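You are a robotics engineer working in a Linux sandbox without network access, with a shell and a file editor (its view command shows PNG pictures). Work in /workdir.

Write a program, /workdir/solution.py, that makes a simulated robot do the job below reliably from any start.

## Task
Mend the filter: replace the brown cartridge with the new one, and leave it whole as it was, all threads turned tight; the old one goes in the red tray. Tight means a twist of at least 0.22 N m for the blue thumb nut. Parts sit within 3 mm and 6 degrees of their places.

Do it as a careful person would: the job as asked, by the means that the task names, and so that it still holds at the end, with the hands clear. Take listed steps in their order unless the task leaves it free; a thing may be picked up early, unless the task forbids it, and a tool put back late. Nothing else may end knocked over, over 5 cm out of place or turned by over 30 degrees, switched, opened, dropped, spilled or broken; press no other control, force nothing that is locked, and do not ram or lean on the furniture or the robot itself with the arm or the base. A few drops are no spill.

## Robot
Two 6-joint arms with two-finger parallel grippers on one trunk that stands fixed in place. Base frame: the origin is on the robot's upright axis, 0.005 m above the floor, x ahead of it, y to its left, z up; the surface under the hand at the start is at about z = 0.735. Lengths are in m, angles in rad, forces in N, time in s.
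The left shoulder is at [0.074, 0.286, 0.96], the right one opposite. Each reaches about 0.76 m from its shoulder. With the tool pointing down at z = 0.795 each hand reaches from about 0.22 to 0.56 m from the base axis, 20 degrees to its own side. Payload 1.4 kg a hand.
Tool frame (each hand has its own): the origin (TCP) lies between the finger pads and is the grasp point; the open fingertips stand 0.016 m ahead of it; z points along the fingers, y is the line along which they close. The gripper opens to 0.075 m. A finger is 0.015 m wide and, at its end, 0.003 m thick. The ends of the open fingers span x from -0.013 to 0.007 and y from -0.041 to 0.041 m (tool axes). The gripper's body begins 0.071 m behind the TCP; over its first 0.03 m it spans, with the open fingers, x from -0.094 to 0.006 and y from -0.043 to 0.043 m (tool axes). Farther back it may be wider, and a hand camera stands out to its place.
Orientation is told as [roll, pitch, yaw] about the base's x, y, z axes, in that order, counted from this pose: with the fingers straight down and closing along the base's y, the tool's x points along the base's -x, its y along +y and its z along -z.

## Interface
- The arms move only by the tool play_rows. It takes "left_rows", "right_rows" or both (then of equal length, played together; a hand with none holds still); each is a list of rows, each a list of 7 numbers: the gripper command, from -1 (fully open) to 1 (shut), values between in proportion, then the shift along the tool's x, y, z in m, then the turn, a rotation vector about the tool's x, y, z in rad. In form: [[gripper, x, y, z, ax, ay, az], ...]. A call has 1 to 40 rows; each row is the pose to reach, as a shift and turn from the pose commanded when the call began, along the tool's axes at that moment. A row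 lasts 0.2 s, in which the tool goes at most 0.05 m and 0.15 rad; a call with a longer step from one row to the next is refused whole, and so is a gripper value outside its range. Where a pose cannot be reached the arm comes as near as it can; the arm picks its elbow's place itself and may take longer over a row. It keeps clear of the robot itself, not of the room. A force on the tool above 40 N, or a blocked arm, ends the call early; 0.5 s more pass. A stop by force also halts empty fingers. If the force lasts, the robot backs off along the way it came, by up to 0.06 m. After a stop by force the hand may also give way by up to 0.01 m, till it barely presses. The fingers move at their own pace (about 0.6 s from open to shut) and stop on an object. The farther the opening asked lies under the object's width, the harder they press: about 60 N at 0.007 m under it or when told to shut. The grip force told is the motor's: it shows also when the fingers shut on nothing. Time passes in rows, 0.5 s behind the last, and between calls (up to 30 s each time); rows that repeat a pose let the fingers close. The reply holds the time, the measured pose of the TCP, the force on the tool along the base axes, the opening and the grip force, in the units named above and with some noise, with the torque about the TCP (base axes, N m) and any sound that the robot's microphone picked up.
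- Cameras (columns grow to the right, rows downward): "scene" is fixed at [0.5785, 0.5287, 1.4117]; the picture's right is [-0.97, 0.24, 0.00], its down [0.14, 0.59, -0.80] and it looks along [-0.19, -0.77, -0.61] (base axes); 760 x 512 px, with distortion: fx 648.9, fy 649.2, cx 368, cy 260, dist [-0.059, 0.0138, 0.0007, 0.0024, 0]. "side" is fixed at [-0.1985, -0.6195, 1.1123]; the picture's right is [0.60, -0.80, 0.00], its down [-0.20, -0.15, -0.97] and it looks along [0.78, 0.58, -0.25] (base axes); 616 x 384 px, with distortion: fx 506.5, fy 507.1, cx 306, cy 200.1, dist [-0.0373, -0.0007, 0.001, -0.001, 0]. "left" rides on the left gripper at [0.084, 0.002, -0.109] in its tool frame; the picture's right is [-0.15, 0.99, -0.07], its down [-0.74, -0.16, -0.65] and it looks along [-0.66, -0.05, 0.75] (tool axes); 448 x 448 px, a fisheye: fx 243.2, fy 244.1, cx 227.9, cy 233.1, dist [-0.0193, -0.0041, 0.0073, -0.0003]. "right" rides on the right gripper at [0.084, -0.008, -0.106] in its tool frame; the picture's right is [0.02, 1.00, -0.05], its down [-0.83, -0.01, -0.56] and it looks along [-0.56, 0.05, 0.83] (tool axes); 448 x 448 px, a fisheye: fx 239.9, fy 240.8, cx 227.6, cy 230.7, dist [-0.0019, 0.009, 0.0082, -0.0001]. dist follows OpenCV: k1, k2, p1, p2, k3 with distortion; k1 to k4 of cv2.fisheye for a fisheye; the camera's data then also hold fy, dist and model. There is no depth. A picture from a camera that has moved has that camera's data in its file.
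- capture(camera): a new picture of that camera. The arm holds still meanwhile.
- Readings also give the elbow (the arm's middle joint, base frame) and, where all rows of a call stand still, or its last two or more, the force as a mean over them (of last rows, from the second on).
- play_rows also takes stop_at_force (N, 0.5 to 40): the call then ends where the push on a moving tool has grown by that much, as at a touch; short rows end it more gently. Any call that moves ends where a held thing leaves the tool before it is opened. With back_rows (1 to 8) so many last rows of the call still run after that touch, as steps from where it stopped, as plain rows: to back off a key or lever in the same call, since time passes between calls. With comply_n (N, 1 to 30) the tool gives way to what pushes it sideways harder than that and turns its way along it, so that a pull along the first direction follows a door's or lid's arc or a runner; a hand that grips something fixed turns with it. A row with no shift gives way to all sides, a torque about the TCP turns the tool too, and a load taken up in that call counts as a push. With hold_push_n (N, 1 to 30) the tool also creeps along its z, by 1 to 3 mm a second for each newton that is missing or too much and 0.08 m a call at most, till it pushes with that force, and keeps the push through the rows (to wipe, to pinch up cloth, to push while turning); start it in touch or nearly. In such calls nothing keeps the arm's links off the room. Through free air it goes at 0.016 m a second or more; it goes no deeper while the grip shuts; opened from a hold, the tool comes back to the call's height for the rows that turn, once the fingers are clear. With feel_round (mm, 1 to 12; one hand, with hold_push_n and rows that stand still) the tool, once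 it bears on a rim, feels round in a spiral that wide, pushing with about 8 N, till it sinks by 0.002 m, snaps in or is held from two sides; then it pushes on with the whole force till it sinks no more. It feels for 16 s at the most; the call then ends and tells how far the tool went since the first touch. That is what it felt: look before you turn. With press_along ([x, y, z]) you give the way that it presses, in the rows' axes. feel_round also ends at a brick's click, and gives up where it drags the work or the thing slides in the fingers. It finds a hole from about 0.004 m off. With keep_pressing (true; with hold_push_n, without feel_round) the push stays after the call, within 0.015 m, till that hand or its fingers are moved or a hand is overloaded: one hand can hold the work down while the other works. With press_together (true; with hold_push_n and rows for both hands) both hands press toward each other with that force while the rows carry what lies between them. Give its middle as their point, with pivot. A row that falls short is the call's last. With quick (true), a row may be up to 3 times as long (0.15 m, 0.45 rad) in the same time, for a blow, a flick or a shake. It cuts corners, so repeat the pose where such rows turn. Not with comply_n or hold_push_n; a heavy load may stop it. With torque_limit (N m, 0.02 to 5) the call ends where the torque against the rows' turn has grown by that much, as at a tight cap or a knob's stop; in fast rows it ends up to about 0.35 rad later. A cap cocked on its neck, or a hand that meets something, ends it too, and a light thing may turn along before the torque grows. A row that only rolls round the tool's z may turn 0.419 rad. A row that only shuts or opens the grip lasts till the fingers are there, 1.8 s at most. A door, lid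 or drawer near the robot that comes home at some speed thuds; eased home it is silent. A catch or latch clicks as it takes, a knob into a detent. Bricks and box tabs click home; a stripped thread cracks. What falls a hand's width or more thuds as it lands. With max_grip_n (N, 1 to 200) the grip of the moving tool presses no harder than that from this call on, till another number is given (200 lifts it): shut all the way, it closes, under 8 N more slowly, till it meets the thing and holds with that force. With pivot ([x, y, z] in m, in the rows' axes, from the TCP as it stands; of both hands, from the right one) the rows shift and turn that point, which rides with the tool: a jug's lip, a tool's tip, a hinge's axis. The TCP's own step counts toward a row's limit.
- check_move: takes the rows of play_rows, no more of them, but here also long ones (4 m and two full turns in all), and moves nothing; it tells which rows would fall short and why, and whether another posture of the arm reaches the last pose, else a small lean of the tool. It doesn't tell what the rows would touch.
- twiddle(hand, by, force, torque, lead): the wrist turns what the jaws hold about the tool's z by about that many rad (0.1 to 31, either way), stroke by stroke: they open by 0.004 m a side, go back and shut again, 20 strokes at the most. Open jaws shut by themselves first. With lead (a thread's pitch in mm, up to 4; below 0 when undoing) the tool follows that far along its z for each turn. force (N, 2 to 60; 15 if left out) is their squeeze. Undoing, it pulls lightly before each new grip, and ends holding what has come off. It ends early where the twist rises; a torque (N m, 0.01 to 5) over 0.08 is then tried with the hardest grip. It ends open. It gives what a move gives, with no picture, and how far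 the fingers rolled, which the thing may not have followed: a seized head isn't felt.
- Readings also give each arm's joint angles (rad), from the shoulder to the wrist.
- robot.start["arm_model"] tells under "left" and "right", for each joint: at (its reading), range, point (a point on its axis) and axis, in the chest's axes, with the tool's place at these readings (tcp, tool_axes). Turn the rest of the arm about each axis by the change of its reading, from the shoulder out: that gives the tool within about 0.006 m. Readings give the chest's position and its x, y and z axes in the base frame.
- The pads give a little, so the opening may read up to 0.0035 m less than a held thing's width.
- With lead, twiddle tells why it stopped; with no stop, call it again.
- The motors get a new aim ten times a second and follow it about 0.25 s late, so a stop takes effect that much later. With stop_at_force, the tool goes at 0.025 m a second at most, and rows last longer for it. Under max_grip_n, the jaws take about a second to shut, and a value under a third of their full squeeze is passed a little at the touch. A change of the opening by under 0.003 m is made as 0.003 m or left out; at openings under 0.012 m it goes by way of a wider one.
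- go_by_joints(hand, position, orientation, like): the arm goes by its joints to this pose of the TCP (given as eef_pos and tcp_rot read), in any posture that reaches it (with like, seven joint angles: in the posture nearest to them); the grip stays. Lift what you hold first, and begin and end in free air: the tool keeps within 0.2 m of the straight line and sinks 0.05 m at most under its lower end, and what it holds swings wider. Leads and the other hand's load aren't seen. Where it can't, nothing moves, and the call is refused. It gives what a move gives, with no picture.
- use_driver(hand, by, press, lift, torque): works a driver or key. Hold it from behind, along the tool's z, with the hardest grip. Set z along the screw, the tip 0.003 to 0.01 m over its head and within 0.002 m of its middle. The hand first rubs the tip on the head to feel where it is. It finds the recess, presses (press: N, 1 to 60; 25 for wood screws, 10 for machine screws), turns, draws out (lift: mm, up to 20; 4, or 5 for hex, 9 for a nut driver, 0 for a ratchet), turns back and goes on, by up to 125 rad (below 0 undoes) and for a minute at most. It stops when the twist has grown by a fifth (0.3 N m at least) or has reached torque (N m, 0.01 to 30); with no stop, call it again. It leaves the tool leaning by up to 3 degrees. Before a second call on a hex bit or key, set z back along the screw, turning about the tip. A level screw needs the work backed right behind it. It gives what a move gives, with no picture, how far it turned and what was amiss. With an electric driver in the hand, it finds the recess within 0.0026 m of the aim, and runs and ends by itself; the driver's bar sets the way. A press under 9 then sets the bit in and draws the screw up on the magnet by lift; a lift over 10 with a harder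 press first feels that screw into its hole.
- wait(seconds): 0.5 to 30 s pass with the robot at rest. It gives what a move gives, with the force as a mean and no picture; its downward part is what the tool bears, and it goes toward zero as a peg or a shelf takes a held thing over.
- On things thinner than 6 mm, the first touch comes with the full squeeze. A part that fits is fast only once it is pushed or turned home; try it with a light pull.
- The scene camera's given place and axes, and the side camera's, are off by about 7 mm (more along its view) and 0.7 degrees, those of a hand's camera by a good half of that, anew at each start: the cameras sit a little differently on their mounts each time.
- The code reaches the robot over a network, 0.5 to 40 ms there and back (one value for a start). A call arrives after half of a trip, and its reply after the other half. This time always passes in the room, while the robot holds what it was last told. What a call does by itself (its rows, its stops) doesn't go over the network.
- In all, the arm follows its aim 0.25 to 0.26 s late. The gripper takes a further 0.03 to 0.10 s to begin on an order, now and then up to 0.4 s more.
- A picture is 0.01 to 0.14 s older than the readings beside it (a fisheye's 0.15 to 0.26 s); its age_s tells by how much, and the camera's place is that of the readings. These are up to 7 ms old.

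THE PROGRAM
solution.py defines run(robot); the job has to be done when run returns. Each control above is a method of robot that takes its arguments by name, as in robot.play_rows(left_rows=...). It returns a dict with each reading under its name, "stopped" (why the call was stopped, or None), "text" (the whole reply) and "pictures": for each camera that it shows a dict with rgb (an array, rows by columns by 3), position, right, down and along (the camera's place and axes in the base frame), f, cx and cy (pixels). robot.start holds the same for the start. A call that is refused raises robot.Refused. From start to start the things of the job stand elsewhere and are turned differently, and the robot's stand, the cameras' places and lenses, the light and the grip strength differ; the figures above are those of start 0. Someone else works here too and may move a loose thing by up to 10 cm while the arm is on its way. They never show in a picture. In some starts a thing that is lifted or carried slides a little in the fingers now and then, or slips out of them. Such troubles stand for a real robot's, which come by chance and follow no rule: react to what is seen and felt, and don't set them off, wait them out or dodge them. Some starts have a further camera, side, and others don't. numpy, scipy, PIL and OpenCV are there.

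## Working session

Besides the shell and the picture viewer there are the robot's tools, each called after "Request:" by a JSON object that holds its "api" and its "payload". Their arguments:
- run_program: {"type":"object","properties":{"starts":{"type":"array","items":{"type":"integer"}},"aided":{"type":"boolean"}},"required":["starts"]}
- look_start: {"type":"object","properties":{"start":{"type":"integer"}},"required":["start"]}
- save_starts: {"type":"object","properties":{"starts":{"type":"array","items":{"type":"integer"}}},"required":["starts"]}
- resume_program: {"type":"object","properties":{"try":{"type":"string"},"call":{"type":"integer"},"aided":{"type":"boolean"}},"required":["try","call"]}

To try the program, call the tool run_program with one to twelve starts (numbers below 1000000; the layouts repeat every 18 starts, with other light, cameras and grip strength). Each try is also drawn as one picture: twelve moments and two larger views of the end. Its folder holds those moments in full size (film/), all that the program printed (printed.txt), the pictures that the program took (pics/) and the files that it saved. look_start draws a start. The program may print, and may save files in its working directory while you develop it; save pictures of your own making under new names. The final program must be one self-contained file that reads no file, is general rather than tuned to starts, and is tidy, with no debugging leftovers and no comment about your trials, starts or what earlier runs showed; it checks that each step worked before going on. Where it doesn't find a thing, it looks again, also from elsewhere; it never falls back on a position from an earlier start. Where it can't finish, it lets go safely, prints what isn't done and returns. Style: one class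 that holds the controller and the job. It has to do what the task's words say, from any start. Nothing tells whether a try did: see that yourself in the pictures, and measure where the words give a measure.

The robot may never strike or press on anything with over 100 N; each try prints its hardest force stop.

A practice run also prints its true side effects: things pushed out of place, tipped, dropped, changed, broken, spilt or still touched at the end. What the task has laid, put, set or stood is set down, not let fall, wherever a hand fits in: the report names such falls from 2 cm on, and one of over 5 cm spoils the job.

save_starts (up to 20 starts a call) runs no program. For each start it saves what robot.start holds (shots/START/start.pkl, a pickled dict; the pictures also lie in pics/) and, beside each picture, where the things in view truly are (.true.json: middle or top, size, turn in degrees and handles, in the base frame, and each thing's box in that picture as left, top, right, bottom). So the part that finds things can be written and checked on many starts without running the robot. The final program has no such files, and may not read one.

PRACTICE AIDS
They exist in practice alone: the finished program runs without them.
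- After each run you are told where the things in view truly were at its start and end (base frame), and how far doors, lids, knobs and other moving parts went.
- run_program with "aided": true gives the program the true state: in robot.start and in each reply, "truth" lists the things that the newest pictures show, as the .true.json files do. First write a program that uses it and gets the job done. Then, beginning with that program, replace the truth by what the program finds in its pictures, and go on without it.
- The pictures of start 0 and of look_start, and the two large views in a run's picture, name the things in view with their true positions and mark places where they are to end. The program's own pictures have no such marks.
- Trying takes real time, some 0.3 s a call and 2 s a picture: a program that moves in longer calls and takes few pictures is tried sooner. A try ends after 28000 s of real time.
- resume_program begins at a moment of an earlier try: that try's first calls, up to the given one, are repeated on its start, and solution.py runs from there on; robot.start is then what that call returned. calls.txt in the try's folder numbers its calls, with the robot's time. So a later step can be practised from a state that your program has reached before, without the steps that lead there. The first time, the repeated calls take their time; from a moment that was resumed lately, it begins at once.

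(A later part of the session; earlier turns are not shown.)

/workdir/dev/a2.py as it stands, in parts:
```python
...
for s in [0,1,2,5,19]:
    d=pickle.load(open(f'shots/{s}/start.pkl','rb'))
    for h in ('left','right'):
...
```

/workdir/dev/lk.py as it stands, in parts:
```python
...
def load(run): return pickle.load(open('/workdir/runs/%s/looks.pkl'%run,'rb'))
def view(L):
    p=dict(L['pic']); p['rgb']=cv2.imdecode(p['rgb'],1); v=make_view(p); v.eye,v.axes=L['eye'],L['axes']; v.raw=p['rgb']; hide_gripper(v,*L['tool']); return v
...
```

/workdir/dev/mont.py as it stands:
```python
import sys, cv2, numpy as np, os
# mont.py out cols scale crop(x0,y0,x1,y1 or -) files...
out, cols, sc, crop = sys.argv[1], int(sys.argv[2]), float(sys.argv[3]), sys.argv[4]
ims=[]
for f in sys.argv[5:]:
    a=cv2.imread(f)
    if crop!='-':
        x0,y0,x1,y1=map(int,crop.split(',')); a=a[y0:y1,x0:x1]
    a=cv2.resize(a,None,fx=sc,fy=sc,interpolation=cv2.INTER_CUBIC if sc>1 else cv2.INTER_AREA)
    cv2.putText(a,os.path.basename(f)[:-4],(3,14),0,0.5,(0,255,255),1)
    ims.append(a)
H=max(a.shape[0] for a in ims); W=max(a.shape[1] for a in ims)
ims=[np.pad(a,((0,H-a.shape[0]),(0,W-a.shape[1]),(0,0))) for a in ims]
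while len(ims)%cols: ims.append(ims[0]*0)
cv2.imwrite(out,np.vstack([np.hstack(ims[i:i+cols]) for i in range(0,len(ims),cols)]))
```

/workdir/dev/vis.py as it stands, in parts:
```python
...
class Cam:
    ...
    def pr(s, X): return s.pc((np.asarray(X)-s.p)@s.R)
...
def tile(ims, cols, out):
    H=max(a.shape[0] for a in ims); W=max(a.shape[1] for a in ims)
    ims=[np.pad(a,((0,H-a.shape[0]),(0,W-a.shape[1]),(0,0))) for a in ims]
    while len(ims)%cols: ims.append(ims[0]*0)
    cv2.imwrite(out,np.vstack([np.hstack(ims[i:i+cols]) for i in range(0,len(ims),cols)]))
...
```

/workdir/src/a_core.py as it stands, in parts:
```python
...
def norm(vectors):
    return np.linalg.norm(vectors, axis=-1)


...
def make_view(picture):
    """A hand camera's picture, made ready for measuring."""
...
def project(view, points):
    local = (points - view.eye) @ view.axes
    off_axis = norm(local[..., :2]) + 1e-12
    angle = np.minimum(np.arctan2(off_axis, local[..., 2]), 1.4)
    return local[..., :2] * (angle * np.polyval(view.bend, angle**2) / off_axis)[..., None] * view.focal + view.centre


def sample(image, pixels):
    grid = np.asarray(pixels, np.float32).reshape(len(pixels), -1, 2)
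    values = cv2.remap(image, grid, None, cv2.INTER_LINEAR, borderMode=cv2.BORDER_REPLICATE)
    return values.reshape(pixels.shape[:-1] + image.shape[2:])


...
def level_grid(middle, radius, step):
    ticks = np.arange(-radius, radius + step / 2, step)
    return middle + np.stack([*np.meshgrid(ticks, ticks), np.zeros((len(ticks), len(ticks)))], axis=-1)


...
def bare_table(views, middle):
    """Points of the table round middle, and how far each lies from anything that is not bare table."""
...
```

View /workdir/pics/o.png

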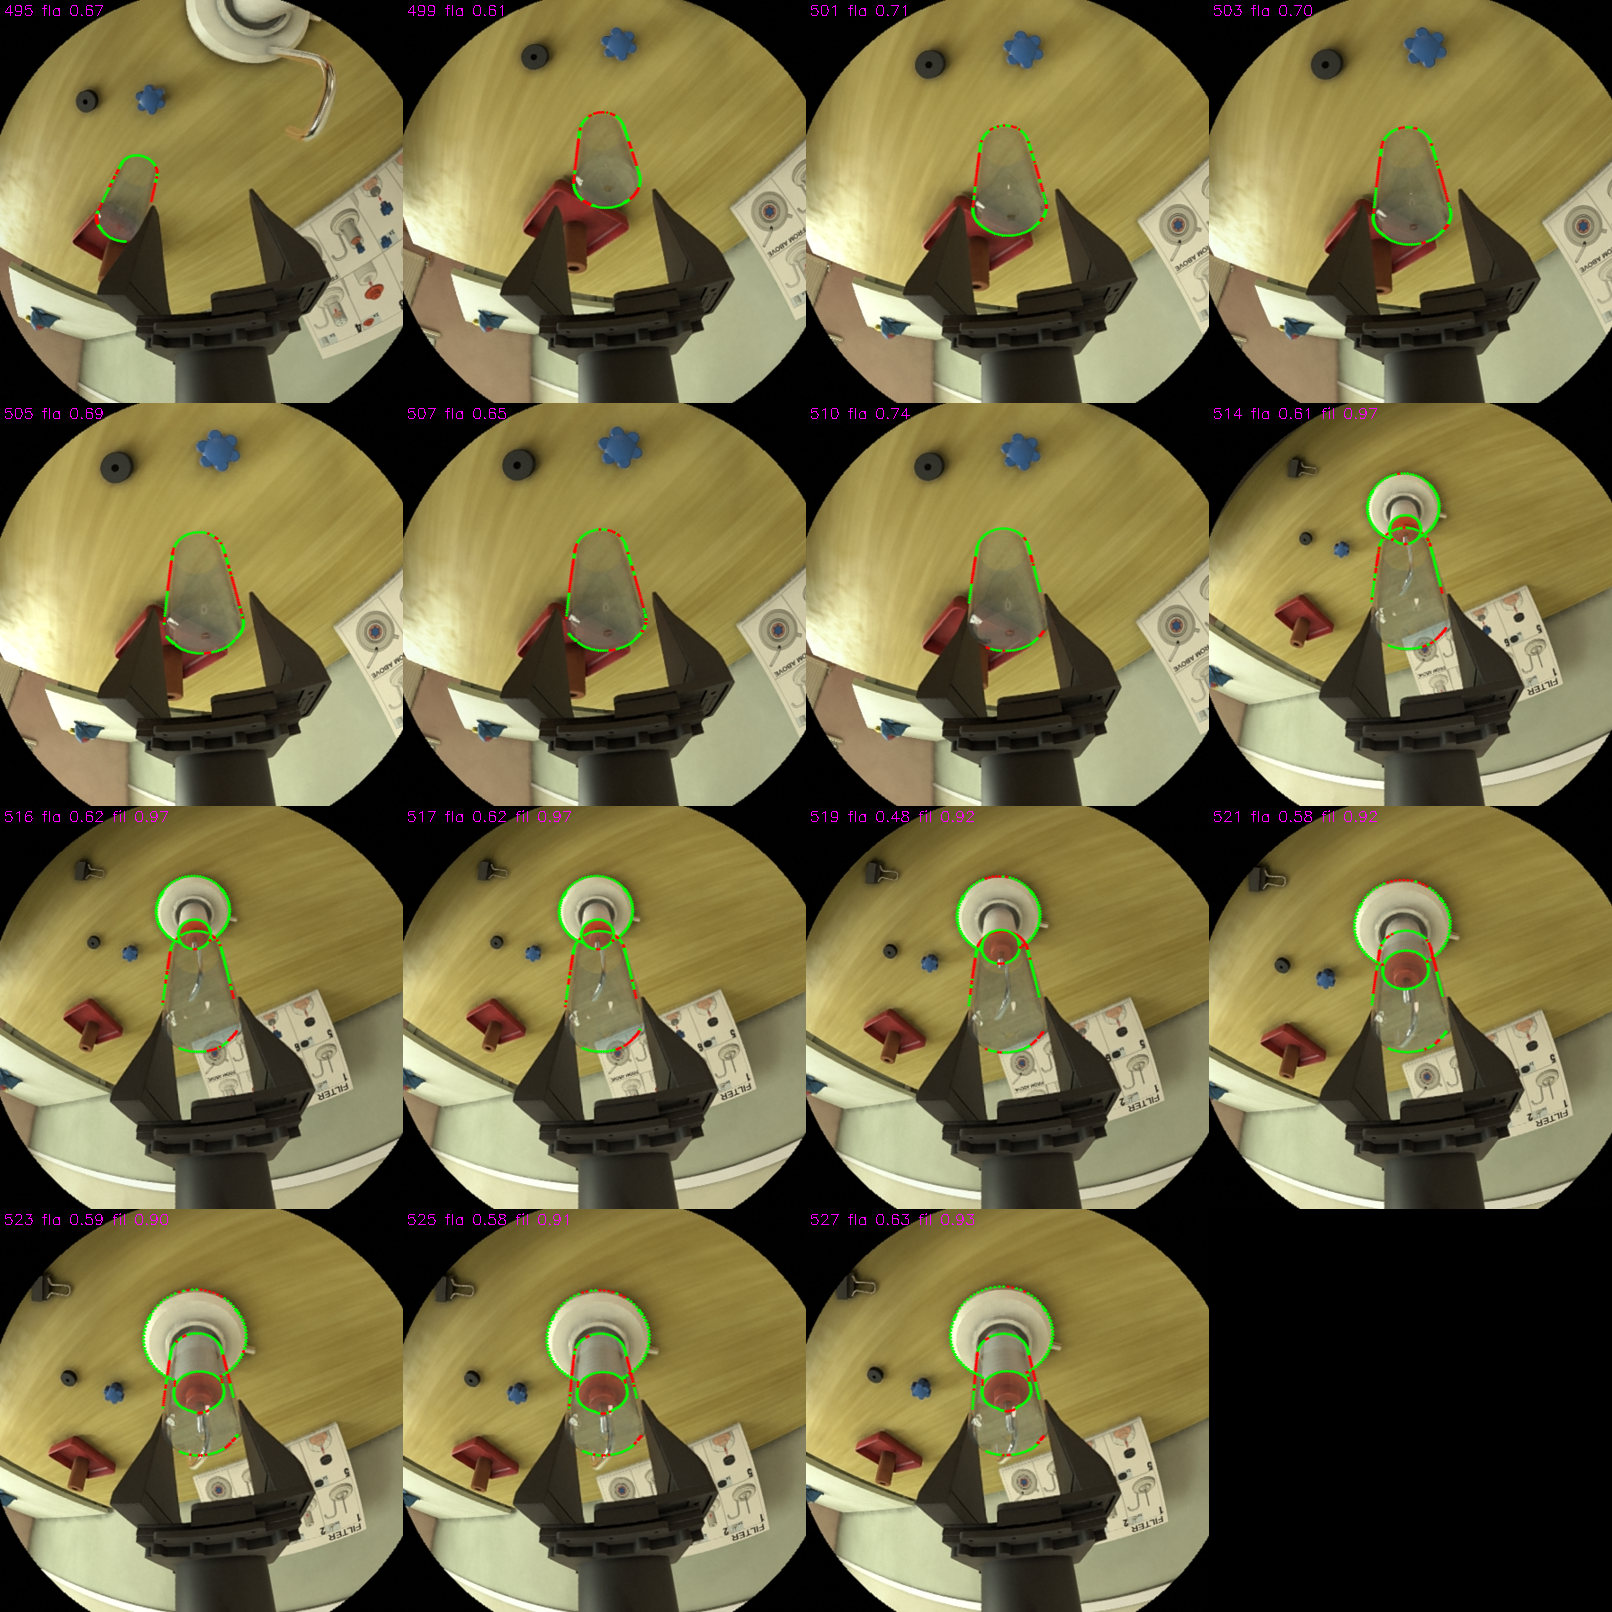

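```bash
cd /workdir && python3 dev/lk.py 013_start1 3 4 150,90,290,290 510r 521r 525r 510 521 525; python3 - <<'E'
import sys; sys.path[:0]=['dev','src']
from lk import *
for L in load('013_start1'):
    if L['n'] in (507,510,521,523,525,527):
        print(L['n'],[(k,L['truth'][k]['centre'],L['truth'][k]['foot_top_z'],L['truth'][k].get('size')) for k in('flask','plate')])
print(L['truth']['flask'])
E
```

```text
507 [('flask', [0.441, -0.015, 0.792], [0.738, 0.846], [0.057, 0.056, 0.108]), ('plate', [0.37, 0.224, 0.857], [0.849, 0.865], [0.043, 0.041, 0.016])]
510 [('flask', [0.437, -0.012, 0.81], [0.756, 0.865], [0.057, 0.056, 0.108]), ('plate', [0.37, 0.224, 0.857], [0.849, 0.865], [0.043, 0.041, 0.016])]
521 [('flask', [0.37, 0.225, 0.871], [0.815, 0.926], [0.057, 0.056, 0.108]), ('plate', [0.369, 0.224, 0.857], [0.849, 0.865], [0.043, 0.041, 0.016])]
523 [('flask', [0.368, 0.225, 0.847], [0.792, 0.902], [0.057, 0.056, 0.108]), ('plate', [0.369, 0.224, 0.857], [0.849, 0.865], [0.043, 0.041, 0.016])]
525 [('flask', [0.367, 0.225, 0.847], [0.792, 0.902], [0.057, 0.056, 0.108]), ('plate', [0.369, 0.224, 0.857], [0.849, 0.865], [0.043, 0.041, 0.016])]
527 [('flask', [0.365, 0.224, 0.85], [0.794, 0.907], [0.057, 0.056, 0.108]), ('plate', [0.369, 0.224, 0.857], [0.849, 0.865], [0.043, 0.041, 0.016])]
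{'name': 'clear flask', 'centre': [0.359, 0.226, 0.873], 'size': [0.057, 0.056, 0.108], 'yaw': -67.0, 'tilt': 14, 'foot_top_z': [0.811, 0.935]}
```

View /workdir/pics/o.png

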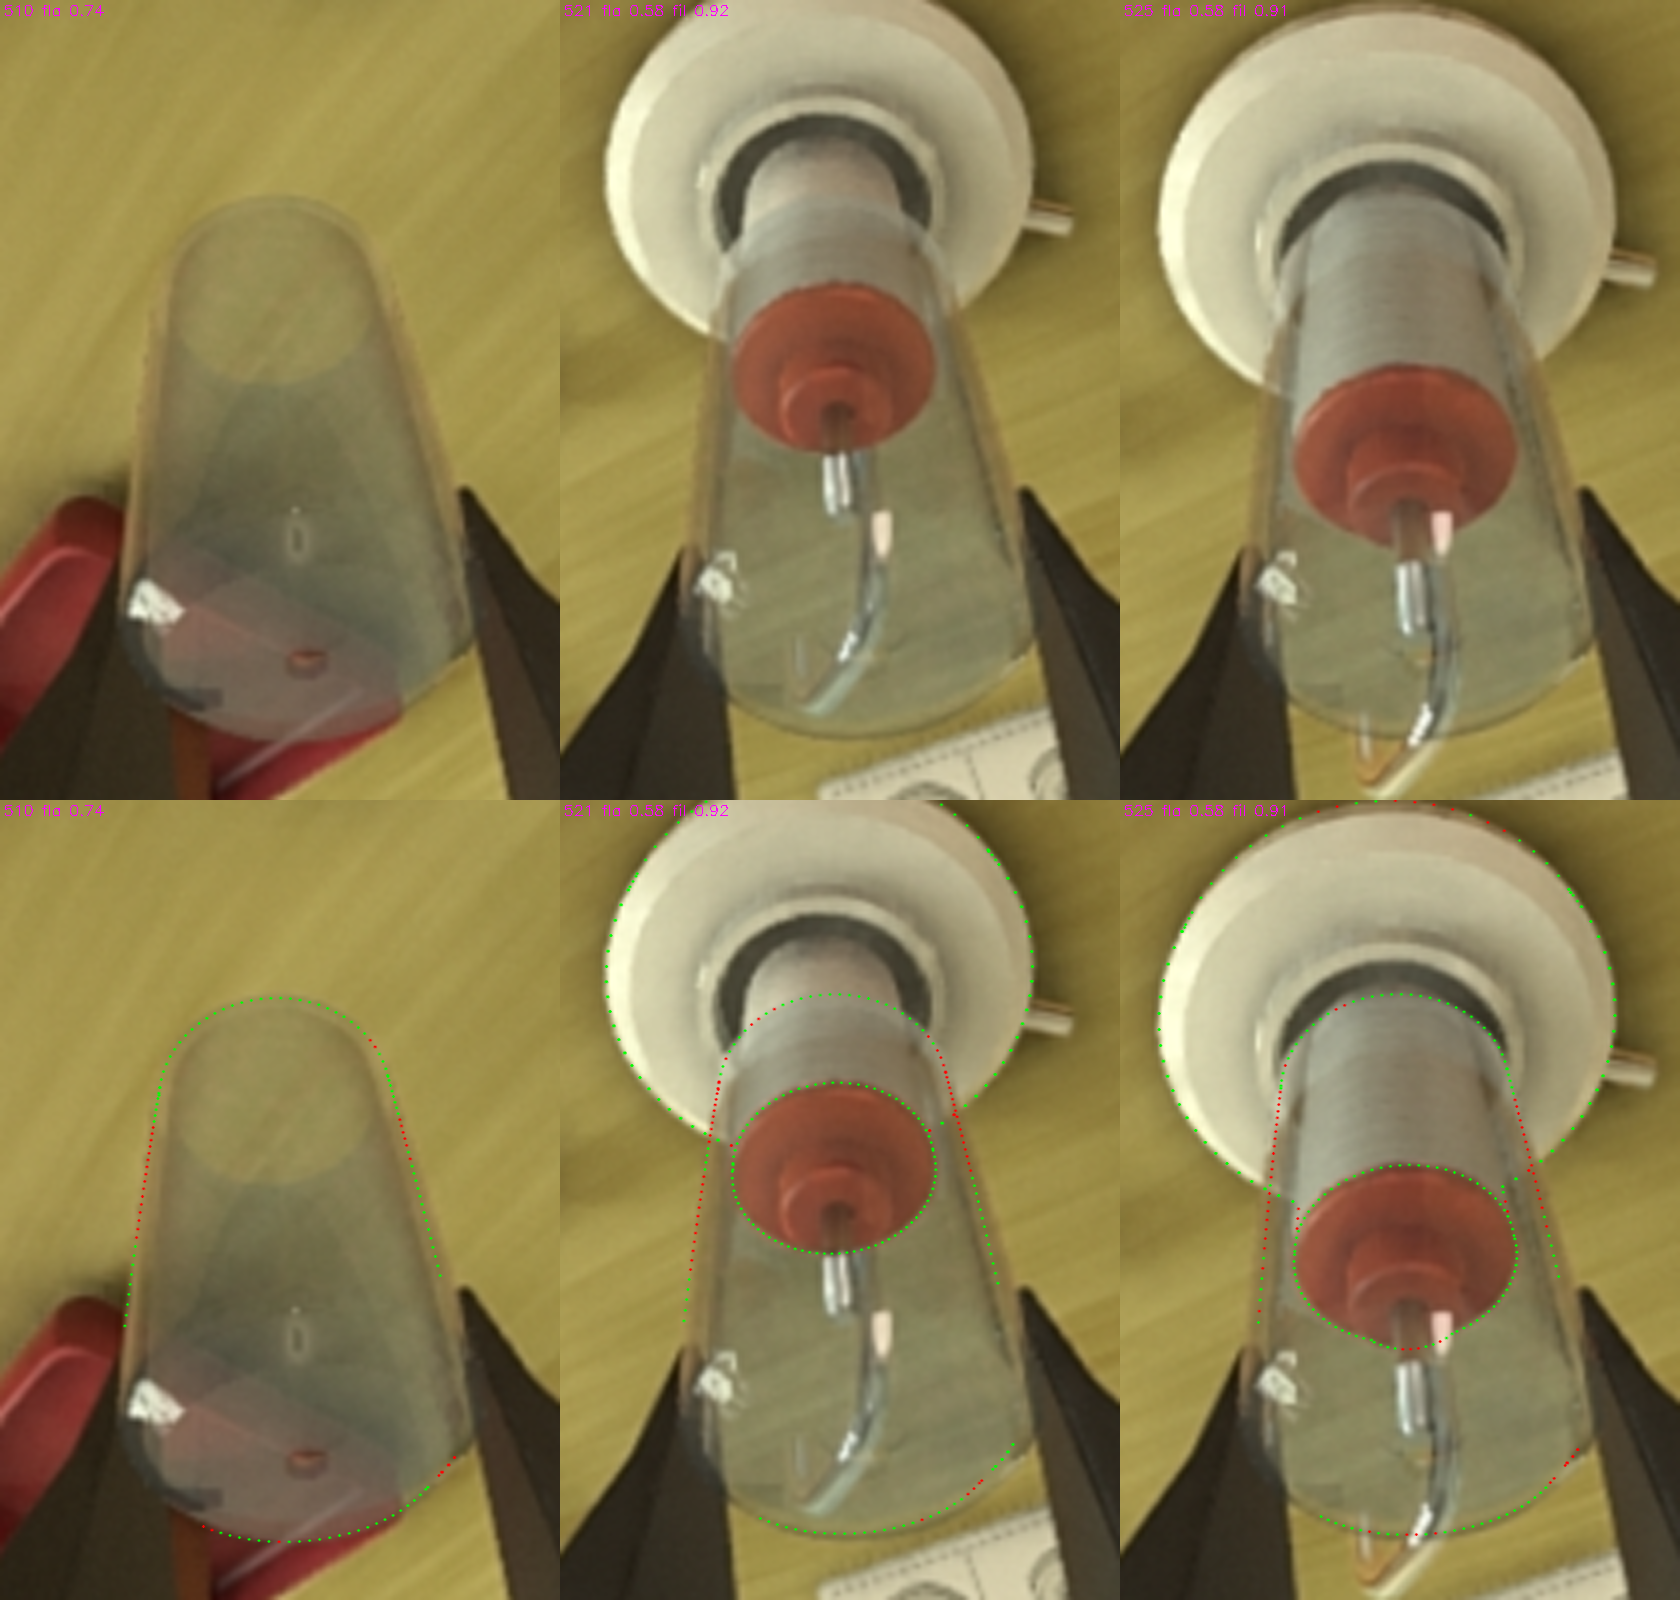

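```bash
cd /workdir && cat > dev/lg.sh <<'E'
#!/bin/bash
# lg.sh run from to [exclude-regex]
awk -v a=$2 -v b=$3 '$1>=a && $1<=b' /workdir/runs/$1/dbg.txt | sed 's/<[a-z ]* \[/<[/; s/  */ /g; s/\([0-9]\.[0-9]\)00 /\1 /g' | grep -Ev "${4:-zzzz}" | cut -c1-175
E
chmod +x dev/lg.sh; grep -n "thread_on" runs/013_start2/dbg.txt; dev/lg.sh 013_start2 336 385 'sight|spot'; echo; grep -n "shift plate" runs/013_start14/dbg.txt;  grep -v '\.play' runs/013_start14/dbg.txt | tail -32 | cut -c1-170
```

```text
657:339 408    > thread_on 0.185 0.026
965:498 514     ! thread_on RuntimeError('the new cartridge does not go down the rod')
336 404 .play 4 [420.2 583.1 810.0] w 60.5 F [-2.2, -2.2, 0.4] Mz -0.020
336 404 > set_jaws 0.0 25
337 406 .play 2 [420.7 583.4 808.2] w 41.8 F [0.8, -0.1, -0.1] Mz -0.020
337 406 < close_on True
338 408 .play 7 [420.2 582.7 826.7] w 41.8 F [0.1, 0.2, -2.0] Mz 0.020
339 408 watch new cartridge [6.3 0.1 78.6] lean 3.916 <[0.423, 0.575] z[0.748, 0.833] y-61.0 t1>
339 408 > mount
339 408 > thread_on 0.185 0.026
340 411 .play 13 [422.1 582.7 1001.9] w 41.8 F [0.9, 1.9, -0.3] Mz -0.010
341 413 .play 9 [436.8 369.9 1005.0] w 41.8 F [2.1, 1.3, 0.0] Mz -0.030
342 414 .play 4 [435.0 370.3 986.7] w 41.8 F [-0.7, 0.4, -0.3] Mz -0.030
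343 414 watch new cartridge [6.9 0.1 78.6] lean 4.273 <[0.435, 0.363] z[0.909, 0.995] y-88.0 t1>
343 414 over_rod 0.169 err [-2.7 1.0 16.6] foot [-2.4 1.1 185.6]
344 416 .play 5 [437.2 369.2 967.6] w 41.8 F [-0.6, 0.2, 0.7] Mz 0.020
345 416 watch new cartridge [7.2 0.1 78.6] lean 4.536 <[0.436, 0.363] z[0.89, 0.976] y-88.0 t1>
345 416 over_rod 0.169 err [-0.4 1.4 -2.8] foot [-1.6 1.3 166.2]
346 416 watch new cartridge [7.2 0.1 78.6] lean 4.506 <[0.436, 0.363] z[0.89, 0.976] y-88.0 t1>
346 416 over_rod 0.125 err [-0.5 1.4 41.2] foot [-1.6 1.3 166.2]
347 418 .play 7 [437.3 367.2 922.4] w 41.8 F [0.3, 0.6, -0.4] Mz 0.020
348 418 watch new cartridge [8.4 0.1 79.6] lean 5.780 <[0.437, 0.361] z[0.845, 0.93] y-88.0 t1>
348 418 over_rod 0.075 err [0.1 -0.9 43.9] foot [-2.5 -1.1 118.9]
349 420 .play 7 [436.2 368.7 876.7] w 41.8 F [0.9, 0.6, 0.2] Mz -0.010
350 420 watch new cartridge [8.5 0.2 79.2] lean 5.791 <[0.437, 0.361] z[0.799, 0.885] y-88.0 t1>
350 420 over_rod 0.045 err [-1.2 -1.1 27.6] foot [-1.3 -1.0 72.6]
351 422 .play 5 [439.0 370.5 852.0] w 41.8 F [-0.5, 0.4, 0.6] Mz -0.020
352 422 watch new cartridge [7.8 0.1 78.9] lean 5.071 <[0.44, 0.362] z[0.775, 0.861] y-88.0 t1>
352 422 over_rod 0.045 err [1.9 -0.1 3.3] foot [3.5 0.4 48.3]
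353 423 .play 4 [435.9 370.1 846.5] w 41.8 F [-2.1, -1.0, -0.5] Mz 0.000
354 423 watch new cartridge [6.7 0.1 79.1] lean 4.434 <[0.437, 0.362] z[0.769, 0.854] y-88.0 t0>
354 423 over_rod 0.045 err [-0.7 -0.2 -2.6] foot [-0.0 0.2 42.4]
355 424 .play 4 [436.8 370.8 848.1] w 41.8 F [-2.9, -0.8, -0.8] Mz 0.050
356 424 watch new cartridge [6.6 0.1 78.9] lean 4.302 <[0.437, 0.363] z[0.771, 0.856] y-88.0 t0>
356 424 over_rod 0.045 err [0.2 0.7 -0.8] foot [0.6 0.8 44.2]
356 424 > lower [436.6 370.1 848.8] M 0.022
357 425 .play 1 [436.7 369.6 846.0] miss [0.1 -0.5 0.2] [0.1 0.1 -0.0] w 41.8 F [-2.5, -1.3, -1.2] Mz 0.010
358 426 .play 1 [436.5 370.6 843.0] miss [-0.0 0.5 0.1] [-0.1 0.2 0.0] w 41.8 F [1.3, -0.4, 0.3] Mz 0.020
359 427 .play 1 [437.3 370.2 842.1] miss [0.8 0.1 2.2] [-0.1 0.2 -0.1] w 41.8 F [-0.5, 0.8, 0.3] Mz 0.010
360 427 .play 1 [435.8 369.5 839.4] miss [-0.7 -0.6 2.6] [0.0 0.2 -0.1] w 41.8 F [0.5, 0.4, 0.2] Mz -0.010
361 428 .play 1 [435.9 370.8 836.0] miss [-0.7 0.7 2.1] [-0.0 0.4 0.0] w 41.8 F [-0.8, -0.1, 0.2] Mz 0.020
362 429 .play 1 [435.9 369.4 833.6] miss [-0.7 -0.7 2.7] [-0.0 0.3 -0.1] w 41.8 F [0.8, 0.2, 0.5] Mz -0.010
363 429 .play 1 [435.8 370.8 833.0] miss [-0.8 0.7 5.2] [-0.0 0.3 0.0] w 41.8 F [-1.3, 0.1, 2.0] Mz 0.030
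363 429 < lower True
364 429 watch new cartridge [7.0 0.1 78.8] lean 4.544 <[0.436, 0.362] z[0.756, 0.842] y-88.0 t1>
364 429 over_rod 0.026 err [-1.0 -0.0 3.5] foot [-1.7 -0.1 29.5]
365 429 watch new cartridge [7.1 0.1 78.7] lean 4.582 <[0.436, 0.362] z[0.756, 0.842] y-88.0 t1>
365 429 over_rod 0.035 err [-1.0 -0.0 -4.9] foot [-1.8 -0.1 29.7]
366 431 .play 4 [434.7 370.2 834.6] w 41.8 F [-0.8, -0.3, -1.4] Mz -0.010
367 431 watch new cartridge [6.4 -0.0 78.9] lean 4.143 <[0.435, 0.362] z[0.757, 0.842] y-88.0 t1>
367 431 over_rod 0.035 err [-2.0 -0.1 -4.5] foot [-2.4 -0.2 30.0]
368 432 .play 4 [436.2 369.8 838.9] w 41.8 F [0.0, -0.5, -1.7] Mz -0.040
369 432 watch new cartridge [6.2 -0.0 79.0] lean 4.030 <[0.436, 0.362] z[0.761, 0.847] y-88.0 t1>
369 432 over_rod 0.035 err [-0.7 0.1 -0.1] foot [-1.0 0.2 34.4]
369 432 > lower [437.0 369.6 839.0] M 0.012
370 433 .play 1 [436.1 369.4 837.5] miss [-0.8 -0.3 1.5] [0.0 0.1 -0.1] w 41.8 F [2.7, 0.0, -0.2] Mz 0.000
371 434 .play 1 [435.5 370.0 834.9] miss [-1.5 0.3 1.9] [-0.1 0.0 -0.0] w 41.8 F [0.3, 0.1, -0.7] Mz 0.040
372 434 .play 1 [436.2 369.3 834.1] miss [-0.7 -0.4 4.1] [0.0 -0.0 0.0] w 41.8 F [1.8, 0.2, 1.1] Mz 0.000
373 435 .play 1 [436.1 369.9 833.4] miss [-0.9 0.2 6.4] [0.1 -0.1 0.1] w 41.8 F [0.6, -0.6, 2.1] Mz 0.000
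373 435 < lower True
374 435 watch new cartridge [7.1 0.1 78.8] lean 4.578 <[0.436, 0.362] z[0.756, 0.842] y-88.0 t1>
374 435 over_rod 0.026 err [-1.1 -0.2 3.7] foot [-1.7 -0.2 29.8]
375 435 watch new cartridge [7.1 0.1 78.7] lean 4.570 <[0.436, 0.362] z[0.756, 0.842] y-88.0 t1>
375 435 over_rod 0.035 err [-3.2 -0.6 -5.2] foot [-1.8 -0.2 29.6]
376 437 .play 4 [436.3 369.7 838.2] w 41.8 F [0.3, -0.3, -1.7] Mz -0.010
377 437 watch new cartridge [6.4 0.0 79.0] lean 4.155 <[0.436, 0.362] z[0.76, 0.846] y-88.0 t1>
377 437 over_rod 0.035 err [-2.8 -0.1 -1.0] foot [-1.1 0.1 33.7]
378 438 .play 4 [437.1 369.4 841.4] w 41.8 F [-2.2, -0.2, -0.9] Mz -0.010
379 438 watch new cartridge [6.3 0.0 78.9] lean 4.071 <[0.437, 0.362] z[0.764, 0.85] y-88.0 t1>
379 438 over_rod 0.035 err [-1.8 -0.0 2.6] foot [-0.3 0.3 37.4]
380 439 .play 4 [437.2 369.0 841.3] w 41.8 F [0.0, -1.6, 0.2] Mz -0.030
381 439 watch new cartridge [6.3 0.0 79.0] lean 4.111 <[0.437, 0.362] z[0.764, 0.85] y-88.0 t1>
381 439 over_rod 0.035 err [-1.7 -0.4 2.5] foot [-0.3 0.2 37.3]
382 441 .play 4 [436.9 369.4 840.2] w 41.8 F [-0.3, 0.2, -0.3] Mz -0.010
382 441 > lower [438.8 369.4 838.7] M 0.012
383 442 .play 1 [437.1 369.7 836.3] miss [-1.7 0.2 0.5] [-0.1 0.4 0.0] w 41.8 F [-2.7, -0.5, 0.4] Mz 0.030
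384 442 .play 1 [437.5 368.9 834.2] miss [-1.3 -0.6 1.5] [-0.1 0.4 -0.1] w 41.8 F [-1.5, 1.4, 1.0] Mz 0.000
385 443 .play 1 [437.3 369.6 833.2] miss [-1.5 0.1 3.5] [-0.1 0.4 0.0] w 41.8 F [-0.6, -0.2, 2.6] Mz 0.050

685:341 387  > shift plate .
345 393     sight plate p=[474.7 -59.3 831.9] q=0.937 r=-0.000 tilt[0.0 0.0] <plate [0.467, -0.06] z[0.843, 0.859] y-108.0 t0>
347 395     spot filter p=[473.9 -58.8 722.3] q=0.841 s=0.677 tilt[-0.2 -0.3] <filter [0.476, -0.074] z[0.732, 0.887] y-108.0 t0>
347 395     sight plate p=[473.5 -59.4 833.2] q=0.920 r=-0.000 tilt[-0.2 -0.0] <plate [0.467, -0.06] z[0.843, 0.859] y-108.0 t0>
349 396     spot filter p=[474.2 -59.7 722.6] q=0.861 s=0.699 tilt[-0.1 -0.3] <filter [0.476, -0.074] z[0.732, 0.887] y-108.0 t0>
349 396     sight plate p=[473.8 -60.3 833.7] q=0.958 r=0.000 tilt[0.2 0.1] <plate [0.467, -0.06] z[0.843, 0.859] y-108.0 t0>
351 398     spot filter p=[474.1 -59.9 722.5] q=0.853 s=0.703 tilt[-0.1 -0.3] <filter [0.476, -0.074] z[0.732, 0.887] y-108.0 t0>
351 398     sight plate p=[473.7 -60.6 833.7] q=0.940 r=0.000 tilt[0.1 0.1] <plate [0.467, -0.06] z[0.843, 0.859] y-108.0 t0>
353 399     spot filter p=[474.2 -60.6 722.5] q=0.858 s=0.702 tilt[-0.1 -0.2] <filter [0.476, -0.074] z[0.732, 0.887] y-108.0 t0>
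353 399     sight plate p=[473.9 -61.2 833.7] q=0.955 r=0.000 tilt[0.2 0.1] <plate [0.467, -0.06] z[0.843, 0.859] y-108.0 t0>
355 400     spot filter p=[474.4 -61.1 722.3] q=0.835 s=0.682 tilt[0.0 -0.2] <filter [0.476, -0.074] z[0.732, 0.887] y-108.0 t0>
355 400     sight plate p=[474.2 -61.6 833.6] q=0.938 r=0.000 tilt[0.2 0.0] <plate [0.467, -0.06] z[0.843, 0.859] y-108.0 t0>
356 402     > set_jaws 0.000 30
357 404    < close_on True
359 406    watch plate [-0.1 0.2 25.2] lean 9.729 <plate [0.467, -0.06] z[0.897, 0.913] y-111.0 t0>
359 406   > park
359 406    > free_spot plate 0.170 [474.4 -61.1 722.3]
359 406    < free_spot [266.9 40.5 720.2]
359 406    > stand [266.9 40.5 720.2]
363 414     watch plate [-0.3 0.3 25.4] lean 10.010 <plate [0.262, 0.039] z[0.769, 0.785] y-72.0 t0>
364 416     > lower [265.4 36.1 753.2] M 0.025
367 418     < lower True
367 418     > let_go
368 419      > set_jaws 0.039
370 422     SOUND heard thud
371 422    spot plate None <plate [0.227, 0.19] z[-0.009, 0.022] y-48.0 t18>
371 422    spot plate None <plate [0.227, 0.19] z[-0.009, 0.022] y-48.0 t18>
374 427    spot plate None <plate [0.223, 0.189] z[-0.008, 0.008] y-155.0 t0>
376 430    spot plate None <plate [0.223, 0.189] z[-0.008, 0.008] y-155.0 t0>
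378 433    spot plate None <plate [0.223, 0.189] z[-0.008, 0.008] y-155.0 t0>
378 433    ! park RuntimeError('the plate is not to be seen')
378 433   ! shift RuntimeError('the plate is not to be seen')
378 433 END real 712.714
```

```bash
cd /workdir && dev/lg.sh 013_start14 363 370; python3 dev/lk.py 013_start14 2 1.3 - 363 371; cp pics/o.png pics/o1.png;  python3 dev/lk.py 013_start2 3 4 160,90,300,290 343r 364r 364; python3 dev/mont.py pics/o2.png 1 1 - pics/o1.png pics/o.png; grep "old cart" runs/013_start2/dbg.txt | head -8 | cut -c1-200; grep -A45 "thread_on" runs/013_start1/dbg.txt | grep -E "watch new|over_rod" | head -24 | tail -12| cut -c1-200
```

```text
363 414 watch plate [-0.3 0.3 25.4] lean 10.010 <[0.262, 0.039] z[0.769, 0.785] y-72.0 t0>
364 416 .play 6 [263.9 33.9 751.1] w 20.4 F [-0.5, 0.1, 0.8] Mz 0.040
364 416 > lower [265.4 36.1 753.2] M 0.025
365 417 .play 1 [264.1 34.6 749.7] miss [-1.3 -1.4 -0.5] [-0.3 0.3 0.2] w 20.4 F [-1.2, -2.2, 0.9] Mz -0.050
366 417 .play 1 [265.5 36.3 749.5] miss [0.1 0.3 2.3] [0.1 -0.0 0.0] w 20.4 F [-2.0, -0.6, 2.9] Mz 0.000
367 418 .play 1 [265.6 36.1 749.3] miss [0.2 0.1 5.1] [0.1 0.1 0.0] w 20.4 F [-0.7, -0.1, 5.0] Mz -0.030
367 418 < lower True
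367 418 > let_go
368 419 .play 1 [265.6 36.2 749.7] miss [0.0 0.1 0.4] [0.1 -0.0 0.0] w 20.4 F [0.2, 0.7, 4.1] Mz -0.020
368 419 > set_jaws 0.039
369 420 .play 2 [265.1 36.6 750.0] w 39.4 F [-0.1, -0.7, -0.2] Mz -0.020
370 422 SOUND heard thud
370 422 .play 7 [263.8 31.8 782.3] w 39.4 F [0.8, 0.7, -0.3] Mz 0.000
294 349   > best_grip old cartridge [436.7 368.0 750.2] [531.5 160.2 723.3]
294 349   > best_grip old cartridge [436.7 368.0 750.2]
294 349   > shift old cartridge . [531.5 160.2 723.3]
294 349    > take old cartridge [531.5 160.2 723.3]
294 349     > best_grip old cartridge [436.7 368.0 750.2] [531.5 160.2 723.3]
297 356     > close_on old cartridge 0.179 0.087 (0.022 0.008 0.000)
298 356      sight old cartridge p=[436.4 368.1 751.4] q=0.717 r=0.002 tilt[-0.7 -0.1] <old cartridge [0.435, 0.362] z[0.756, 0.841] y-47.0 t0>
300 358      sight old cartridge p=[435.3 369.7 751.8] q=0.752 r=0.001 tilt[-0.8 -0.0] <old cartridge [0.435, 0.362] z[0.756, 0.841] y-47.0 t0>
313 390     watch new cartridge [7.8 0.2 74.8] lean 8.707 <new cartridge [0.368, 0.223] z[0.775, 0.862] y-141.0 t2>
313 390     over_rod 0.045 err [-2.6 0.3 -3.9] foot [-3.3 0.4 41.0]
315 392     watch new cartridge [7.7 0.1 74.6] lean 8.590 <new cartridge [0.372, 0.222] z[0.78, 0.866] y-141.0 t1>
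315 392     over_rod 0.045 err [0.8 -0.7 0.1] foot [1.0 -0.4 45.1]
324 398     watch new cartridge [7.8 0.3 74.8] lean 8.756 <new cartridge [0.37, 0.223] z[0.764, 0.85] y-141.0 t1>
459 502     over_rod 0.169 err [1.7 -2.0 14.1] foot [1.9 -2.1 183.1]
461 503     over_rod 0.169 err [-0.2 0.3 -0.0] foot [0.1 -0.1 168.9]
462 503     over_rod 0.160 err [-0.2 0.3 9.0] foot [0.0 -0.1 169.0]
464 504     over_rod 0.160 err [1.3 0.7 -0.4] foot [1.5 0.6 159.6]
466 506     over_rod 0.160 err [-0.8 0.1 -3.5] foot [-0.7 -0.0 156.5]
468 507     over_rod 0.160 err [-0.1 0.1 -0.2] foot [0.2 -0.2 159.8]
514 554     over_rod 0.169 err [-1.9 -1.5 9.5] foot [-2.8 -0.9 178.4]
```

View /workdir/pics/o2.png

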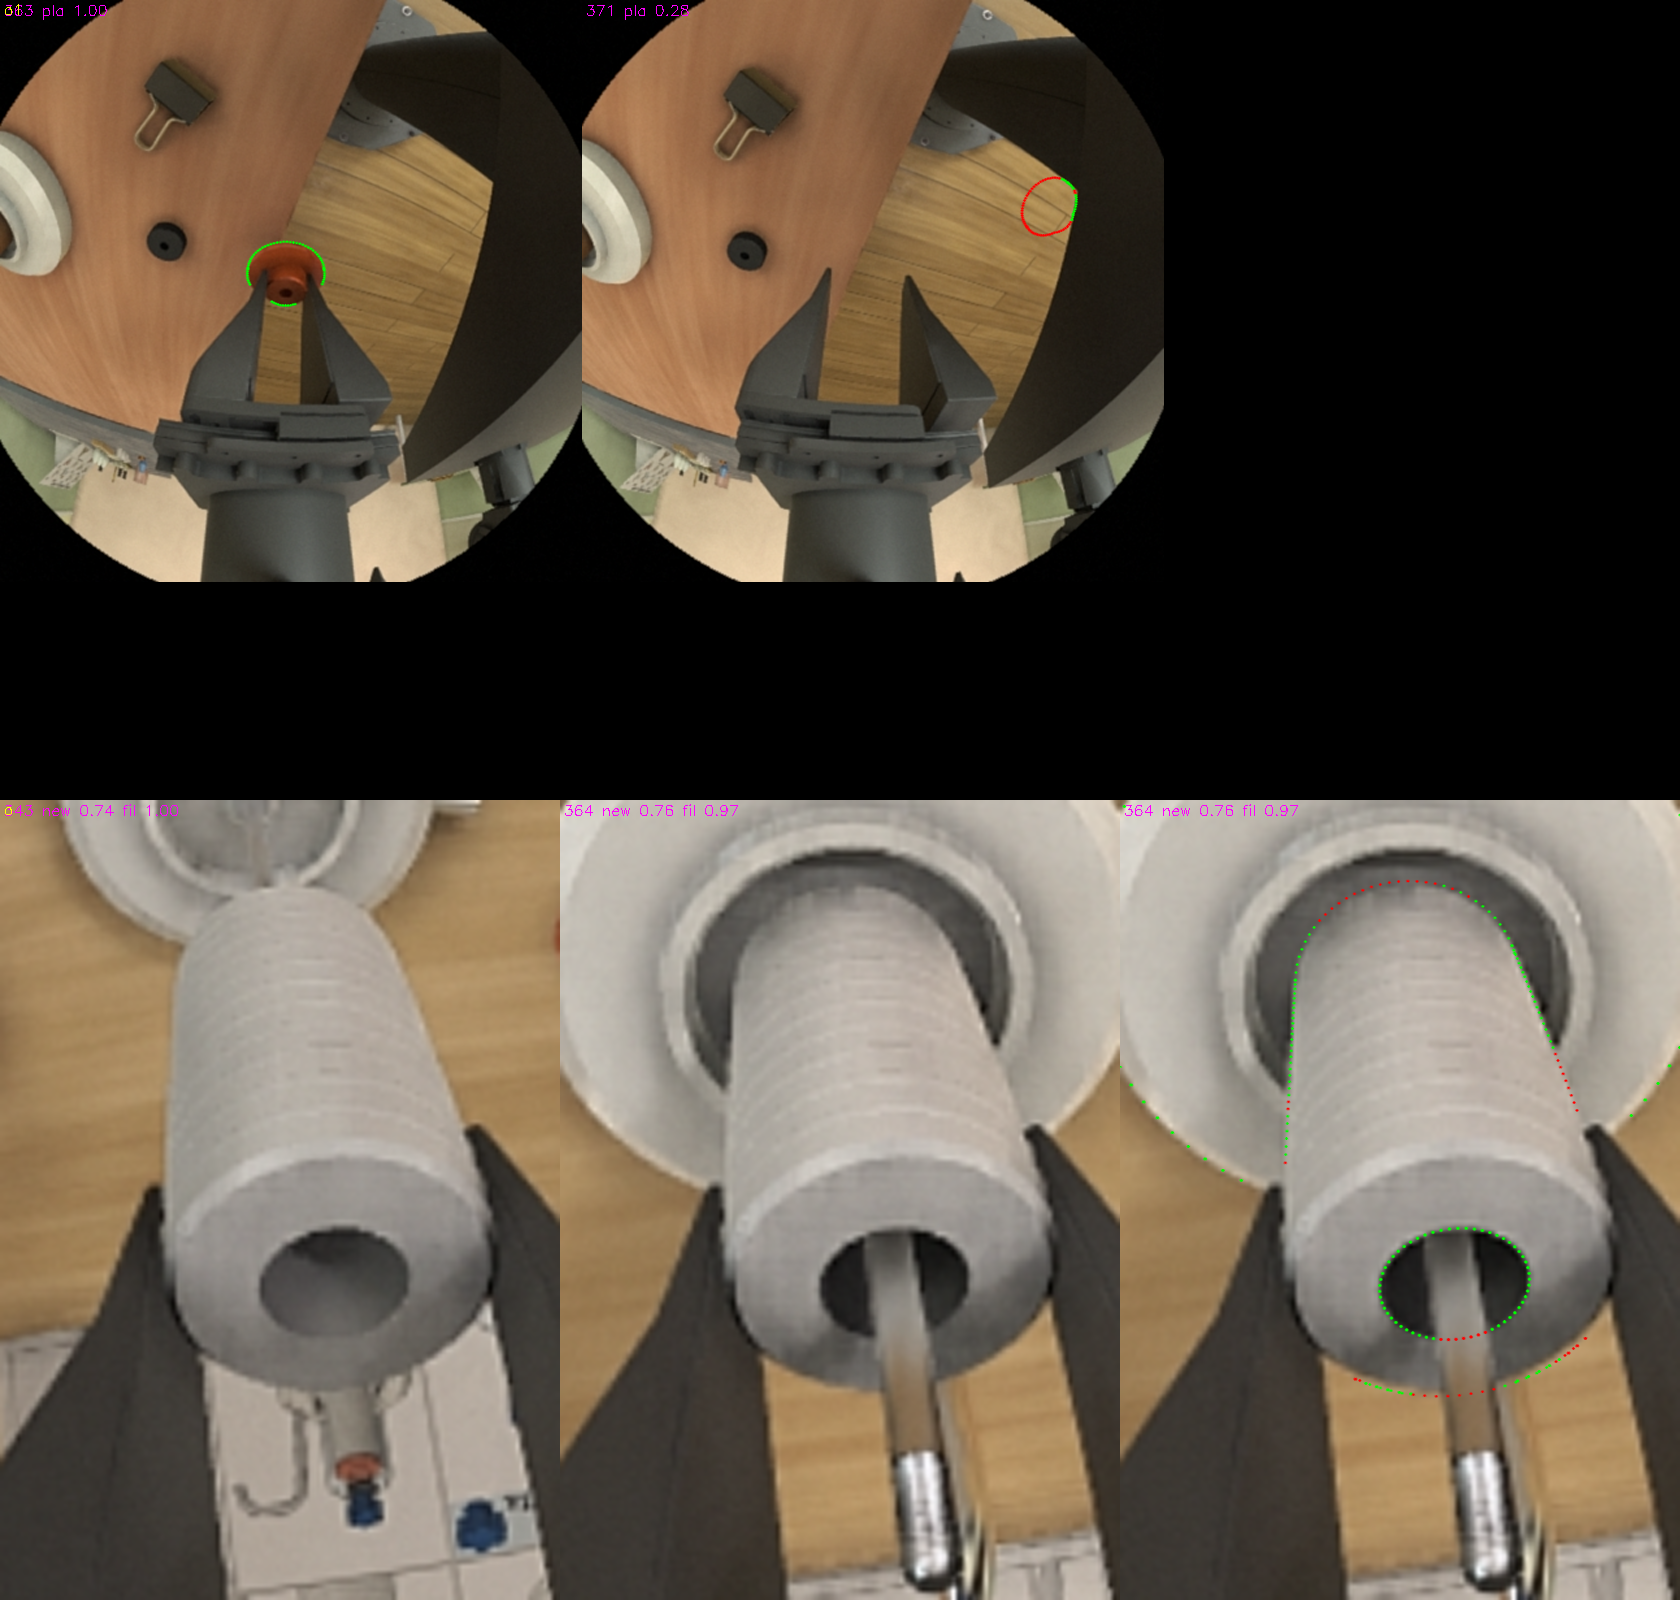

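```bash
cd /workdir && ls runs/*/looks.pkl; cat > dev/t1.py <<'E'
import sys; sys.path[:0]=['dev','src']
from lk import *
ims=[]
for run in sys.argv[1:]:
    Ls=load(run); k=next(i for i,L in enumerate(Ls) if 'tray' in L['places']); mid=Ls[k]['places']['filter']
    vs=[view(L) for L in Ls[4:k]]
    grid=level_grid(mid,0.45,0.003); S=0;W=1e-6
    for v in vs:
        px=project(v,grid); w=(sample(v.clear,px)>0.9)*1.0; S=S+sample(v.rgb,px)*w[...,None]; W=W+w
    im=(S/W[...,None]).clip(0,255).astype(np.uint8)[...,::-1].copy()
    g,room=bare_table(vs,mid); r=cv2.resize(room,im.shape[:2])
    for t,c in((0.002,(0,0,255)),(0.04,(0,255,0))): cv2.drawContours(im,cv2.findContours((r>t).astype(np.uint8),1,1)[0],-1,c,1)
    cv2.putText(im,run,(3,15),0,0.5,(255,0,255),1); ims.append(cv2.resize(im,None,fx=1.3,fy=1.3))
tile(ims,4,'pics/o.png')
E
python3 dev/t1.py 013_start{0,1,2,5,8,14} 012_start{3,9}
```

```text
runs/011_start14/looks.pkl
runs/011_start2/looks.pkl
runs/011_start3/looks.pkl
runs/011_start9/looks.pkl
runs/012_start2/looks.pkl
runs/012_start3/looks.pkl
runs/012_start9/looks.pkl
runs/013_start0/looks.pkl
runs/013_start1/looks.pkl
runs/013_start14/looks.pkl
runs/013_start2/looks.pkl
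runs/013_start5/looks.pkl
runs/013_start8/looks.pklTraceback (most recent call last):
  File "/workdir/dev/t1.py", line 5, in <module>
    Ls=load(run); k=next(i for i,L in enumerate(Ls) if 'tray' in L['places']); mid=Ls[k]['places']['filter']
                    ~~~~^^^^^^^^^^^^^^^^^^^^^^^^^^^^^^^^^^^^^^^^^^^^^^^^^^^^^
StopIteration
```

View /workdir/pics/o.png

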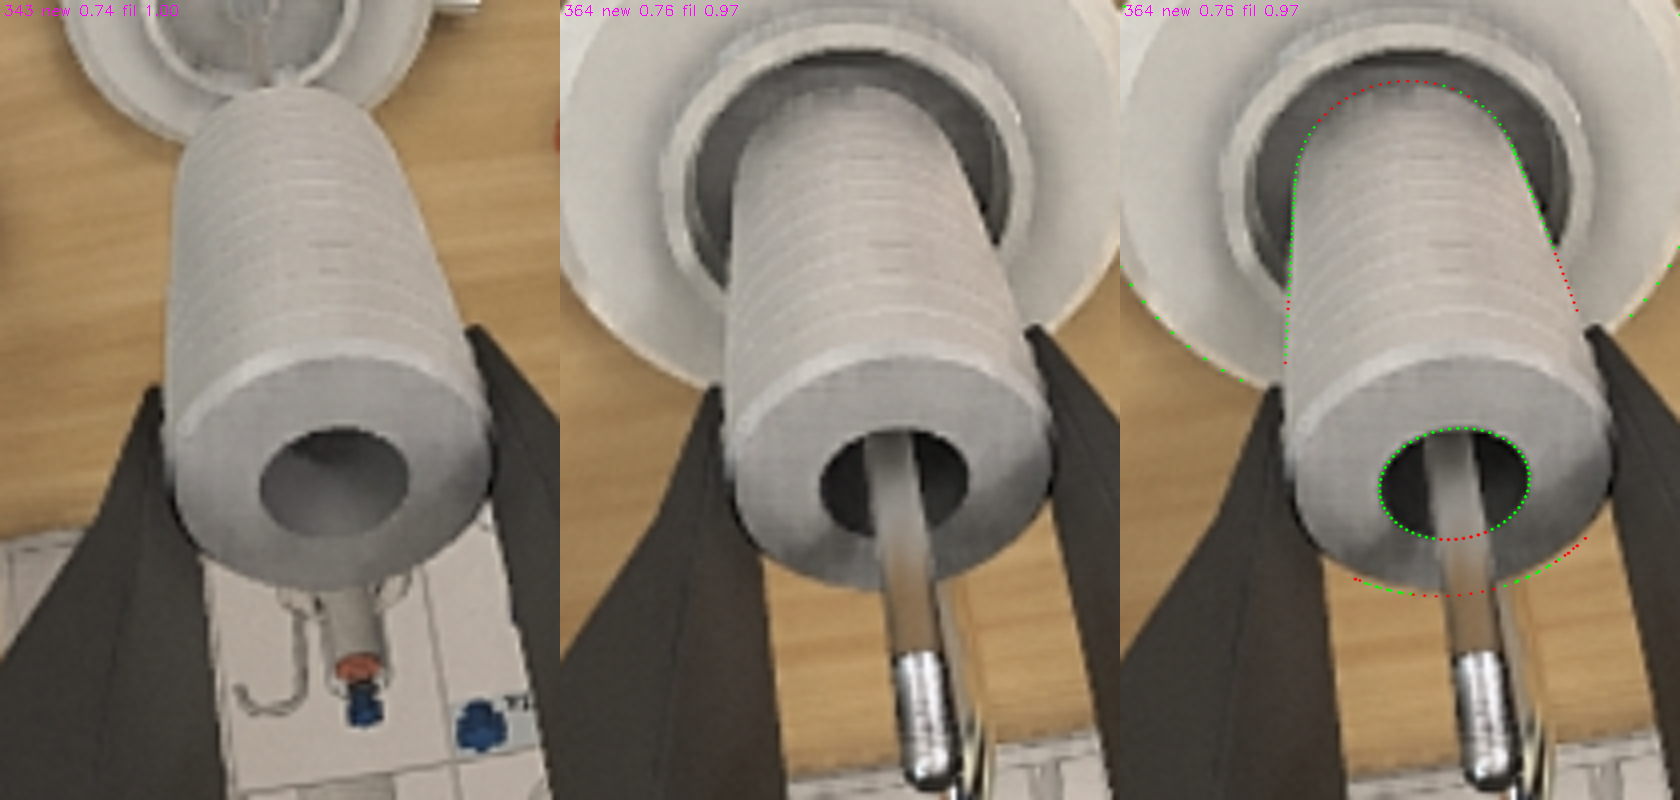

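```bash
cd /workdir && python3 dev/t1.py 013_start{0,1,2,5,8,14} 011_start{3,9} || python3 dev/t1.py 013_start{0,1,2,5,8,14}; cat > dev/t2.py <<'E'
import sys,json; sys.path[:0]=['dev','src']
from lk import *
from vis import Cam
ims=[]
for s in range(18):
    st=pickle.load(open(f'shots/{s}/start.pkl','rb')); c=Cam(st['pictures']['scene'])
    grid=level_grid(np.array([0.5,0.1,0.735]),0.65,0.005); px=c.pr(grid); ok=((grid-c.p)@c.R)[...,2]>0.75*norm(grid-c.p)
    im=cv2.remap(c.rgb,px.astype(np.float32),None,1)[...,::-1]*ok[...,None].astype(np.uint8)
    for h in('left','right'):
        v=make_view(st['pictures'][h]); px=project(v,grid); m=(sample(v.clear,px)>0.9)&(im.max(2)==0)&(px[...,1]<230); im[m]=sample(v.rgb,px)[m][:,::-1]
    im=np.ascontiguousarray(im)
    for x in(0.2,0.3): cv2.line(im,(int((x+0.15)/0.005),0),(int((x+0.15)/0.005),260),(0,255,0),1)
    cv2.putText(im,str(s),(3,15),0,0.5,(255,0,255),1); ims.append(im)
tile(ims,6,'pics/o1.png')
E
python3 dev/t2.py; python3 dev/mont.py pics/o2.png 1 1 - pics/o.png pics/o1.png
```

```text
(no output)
```

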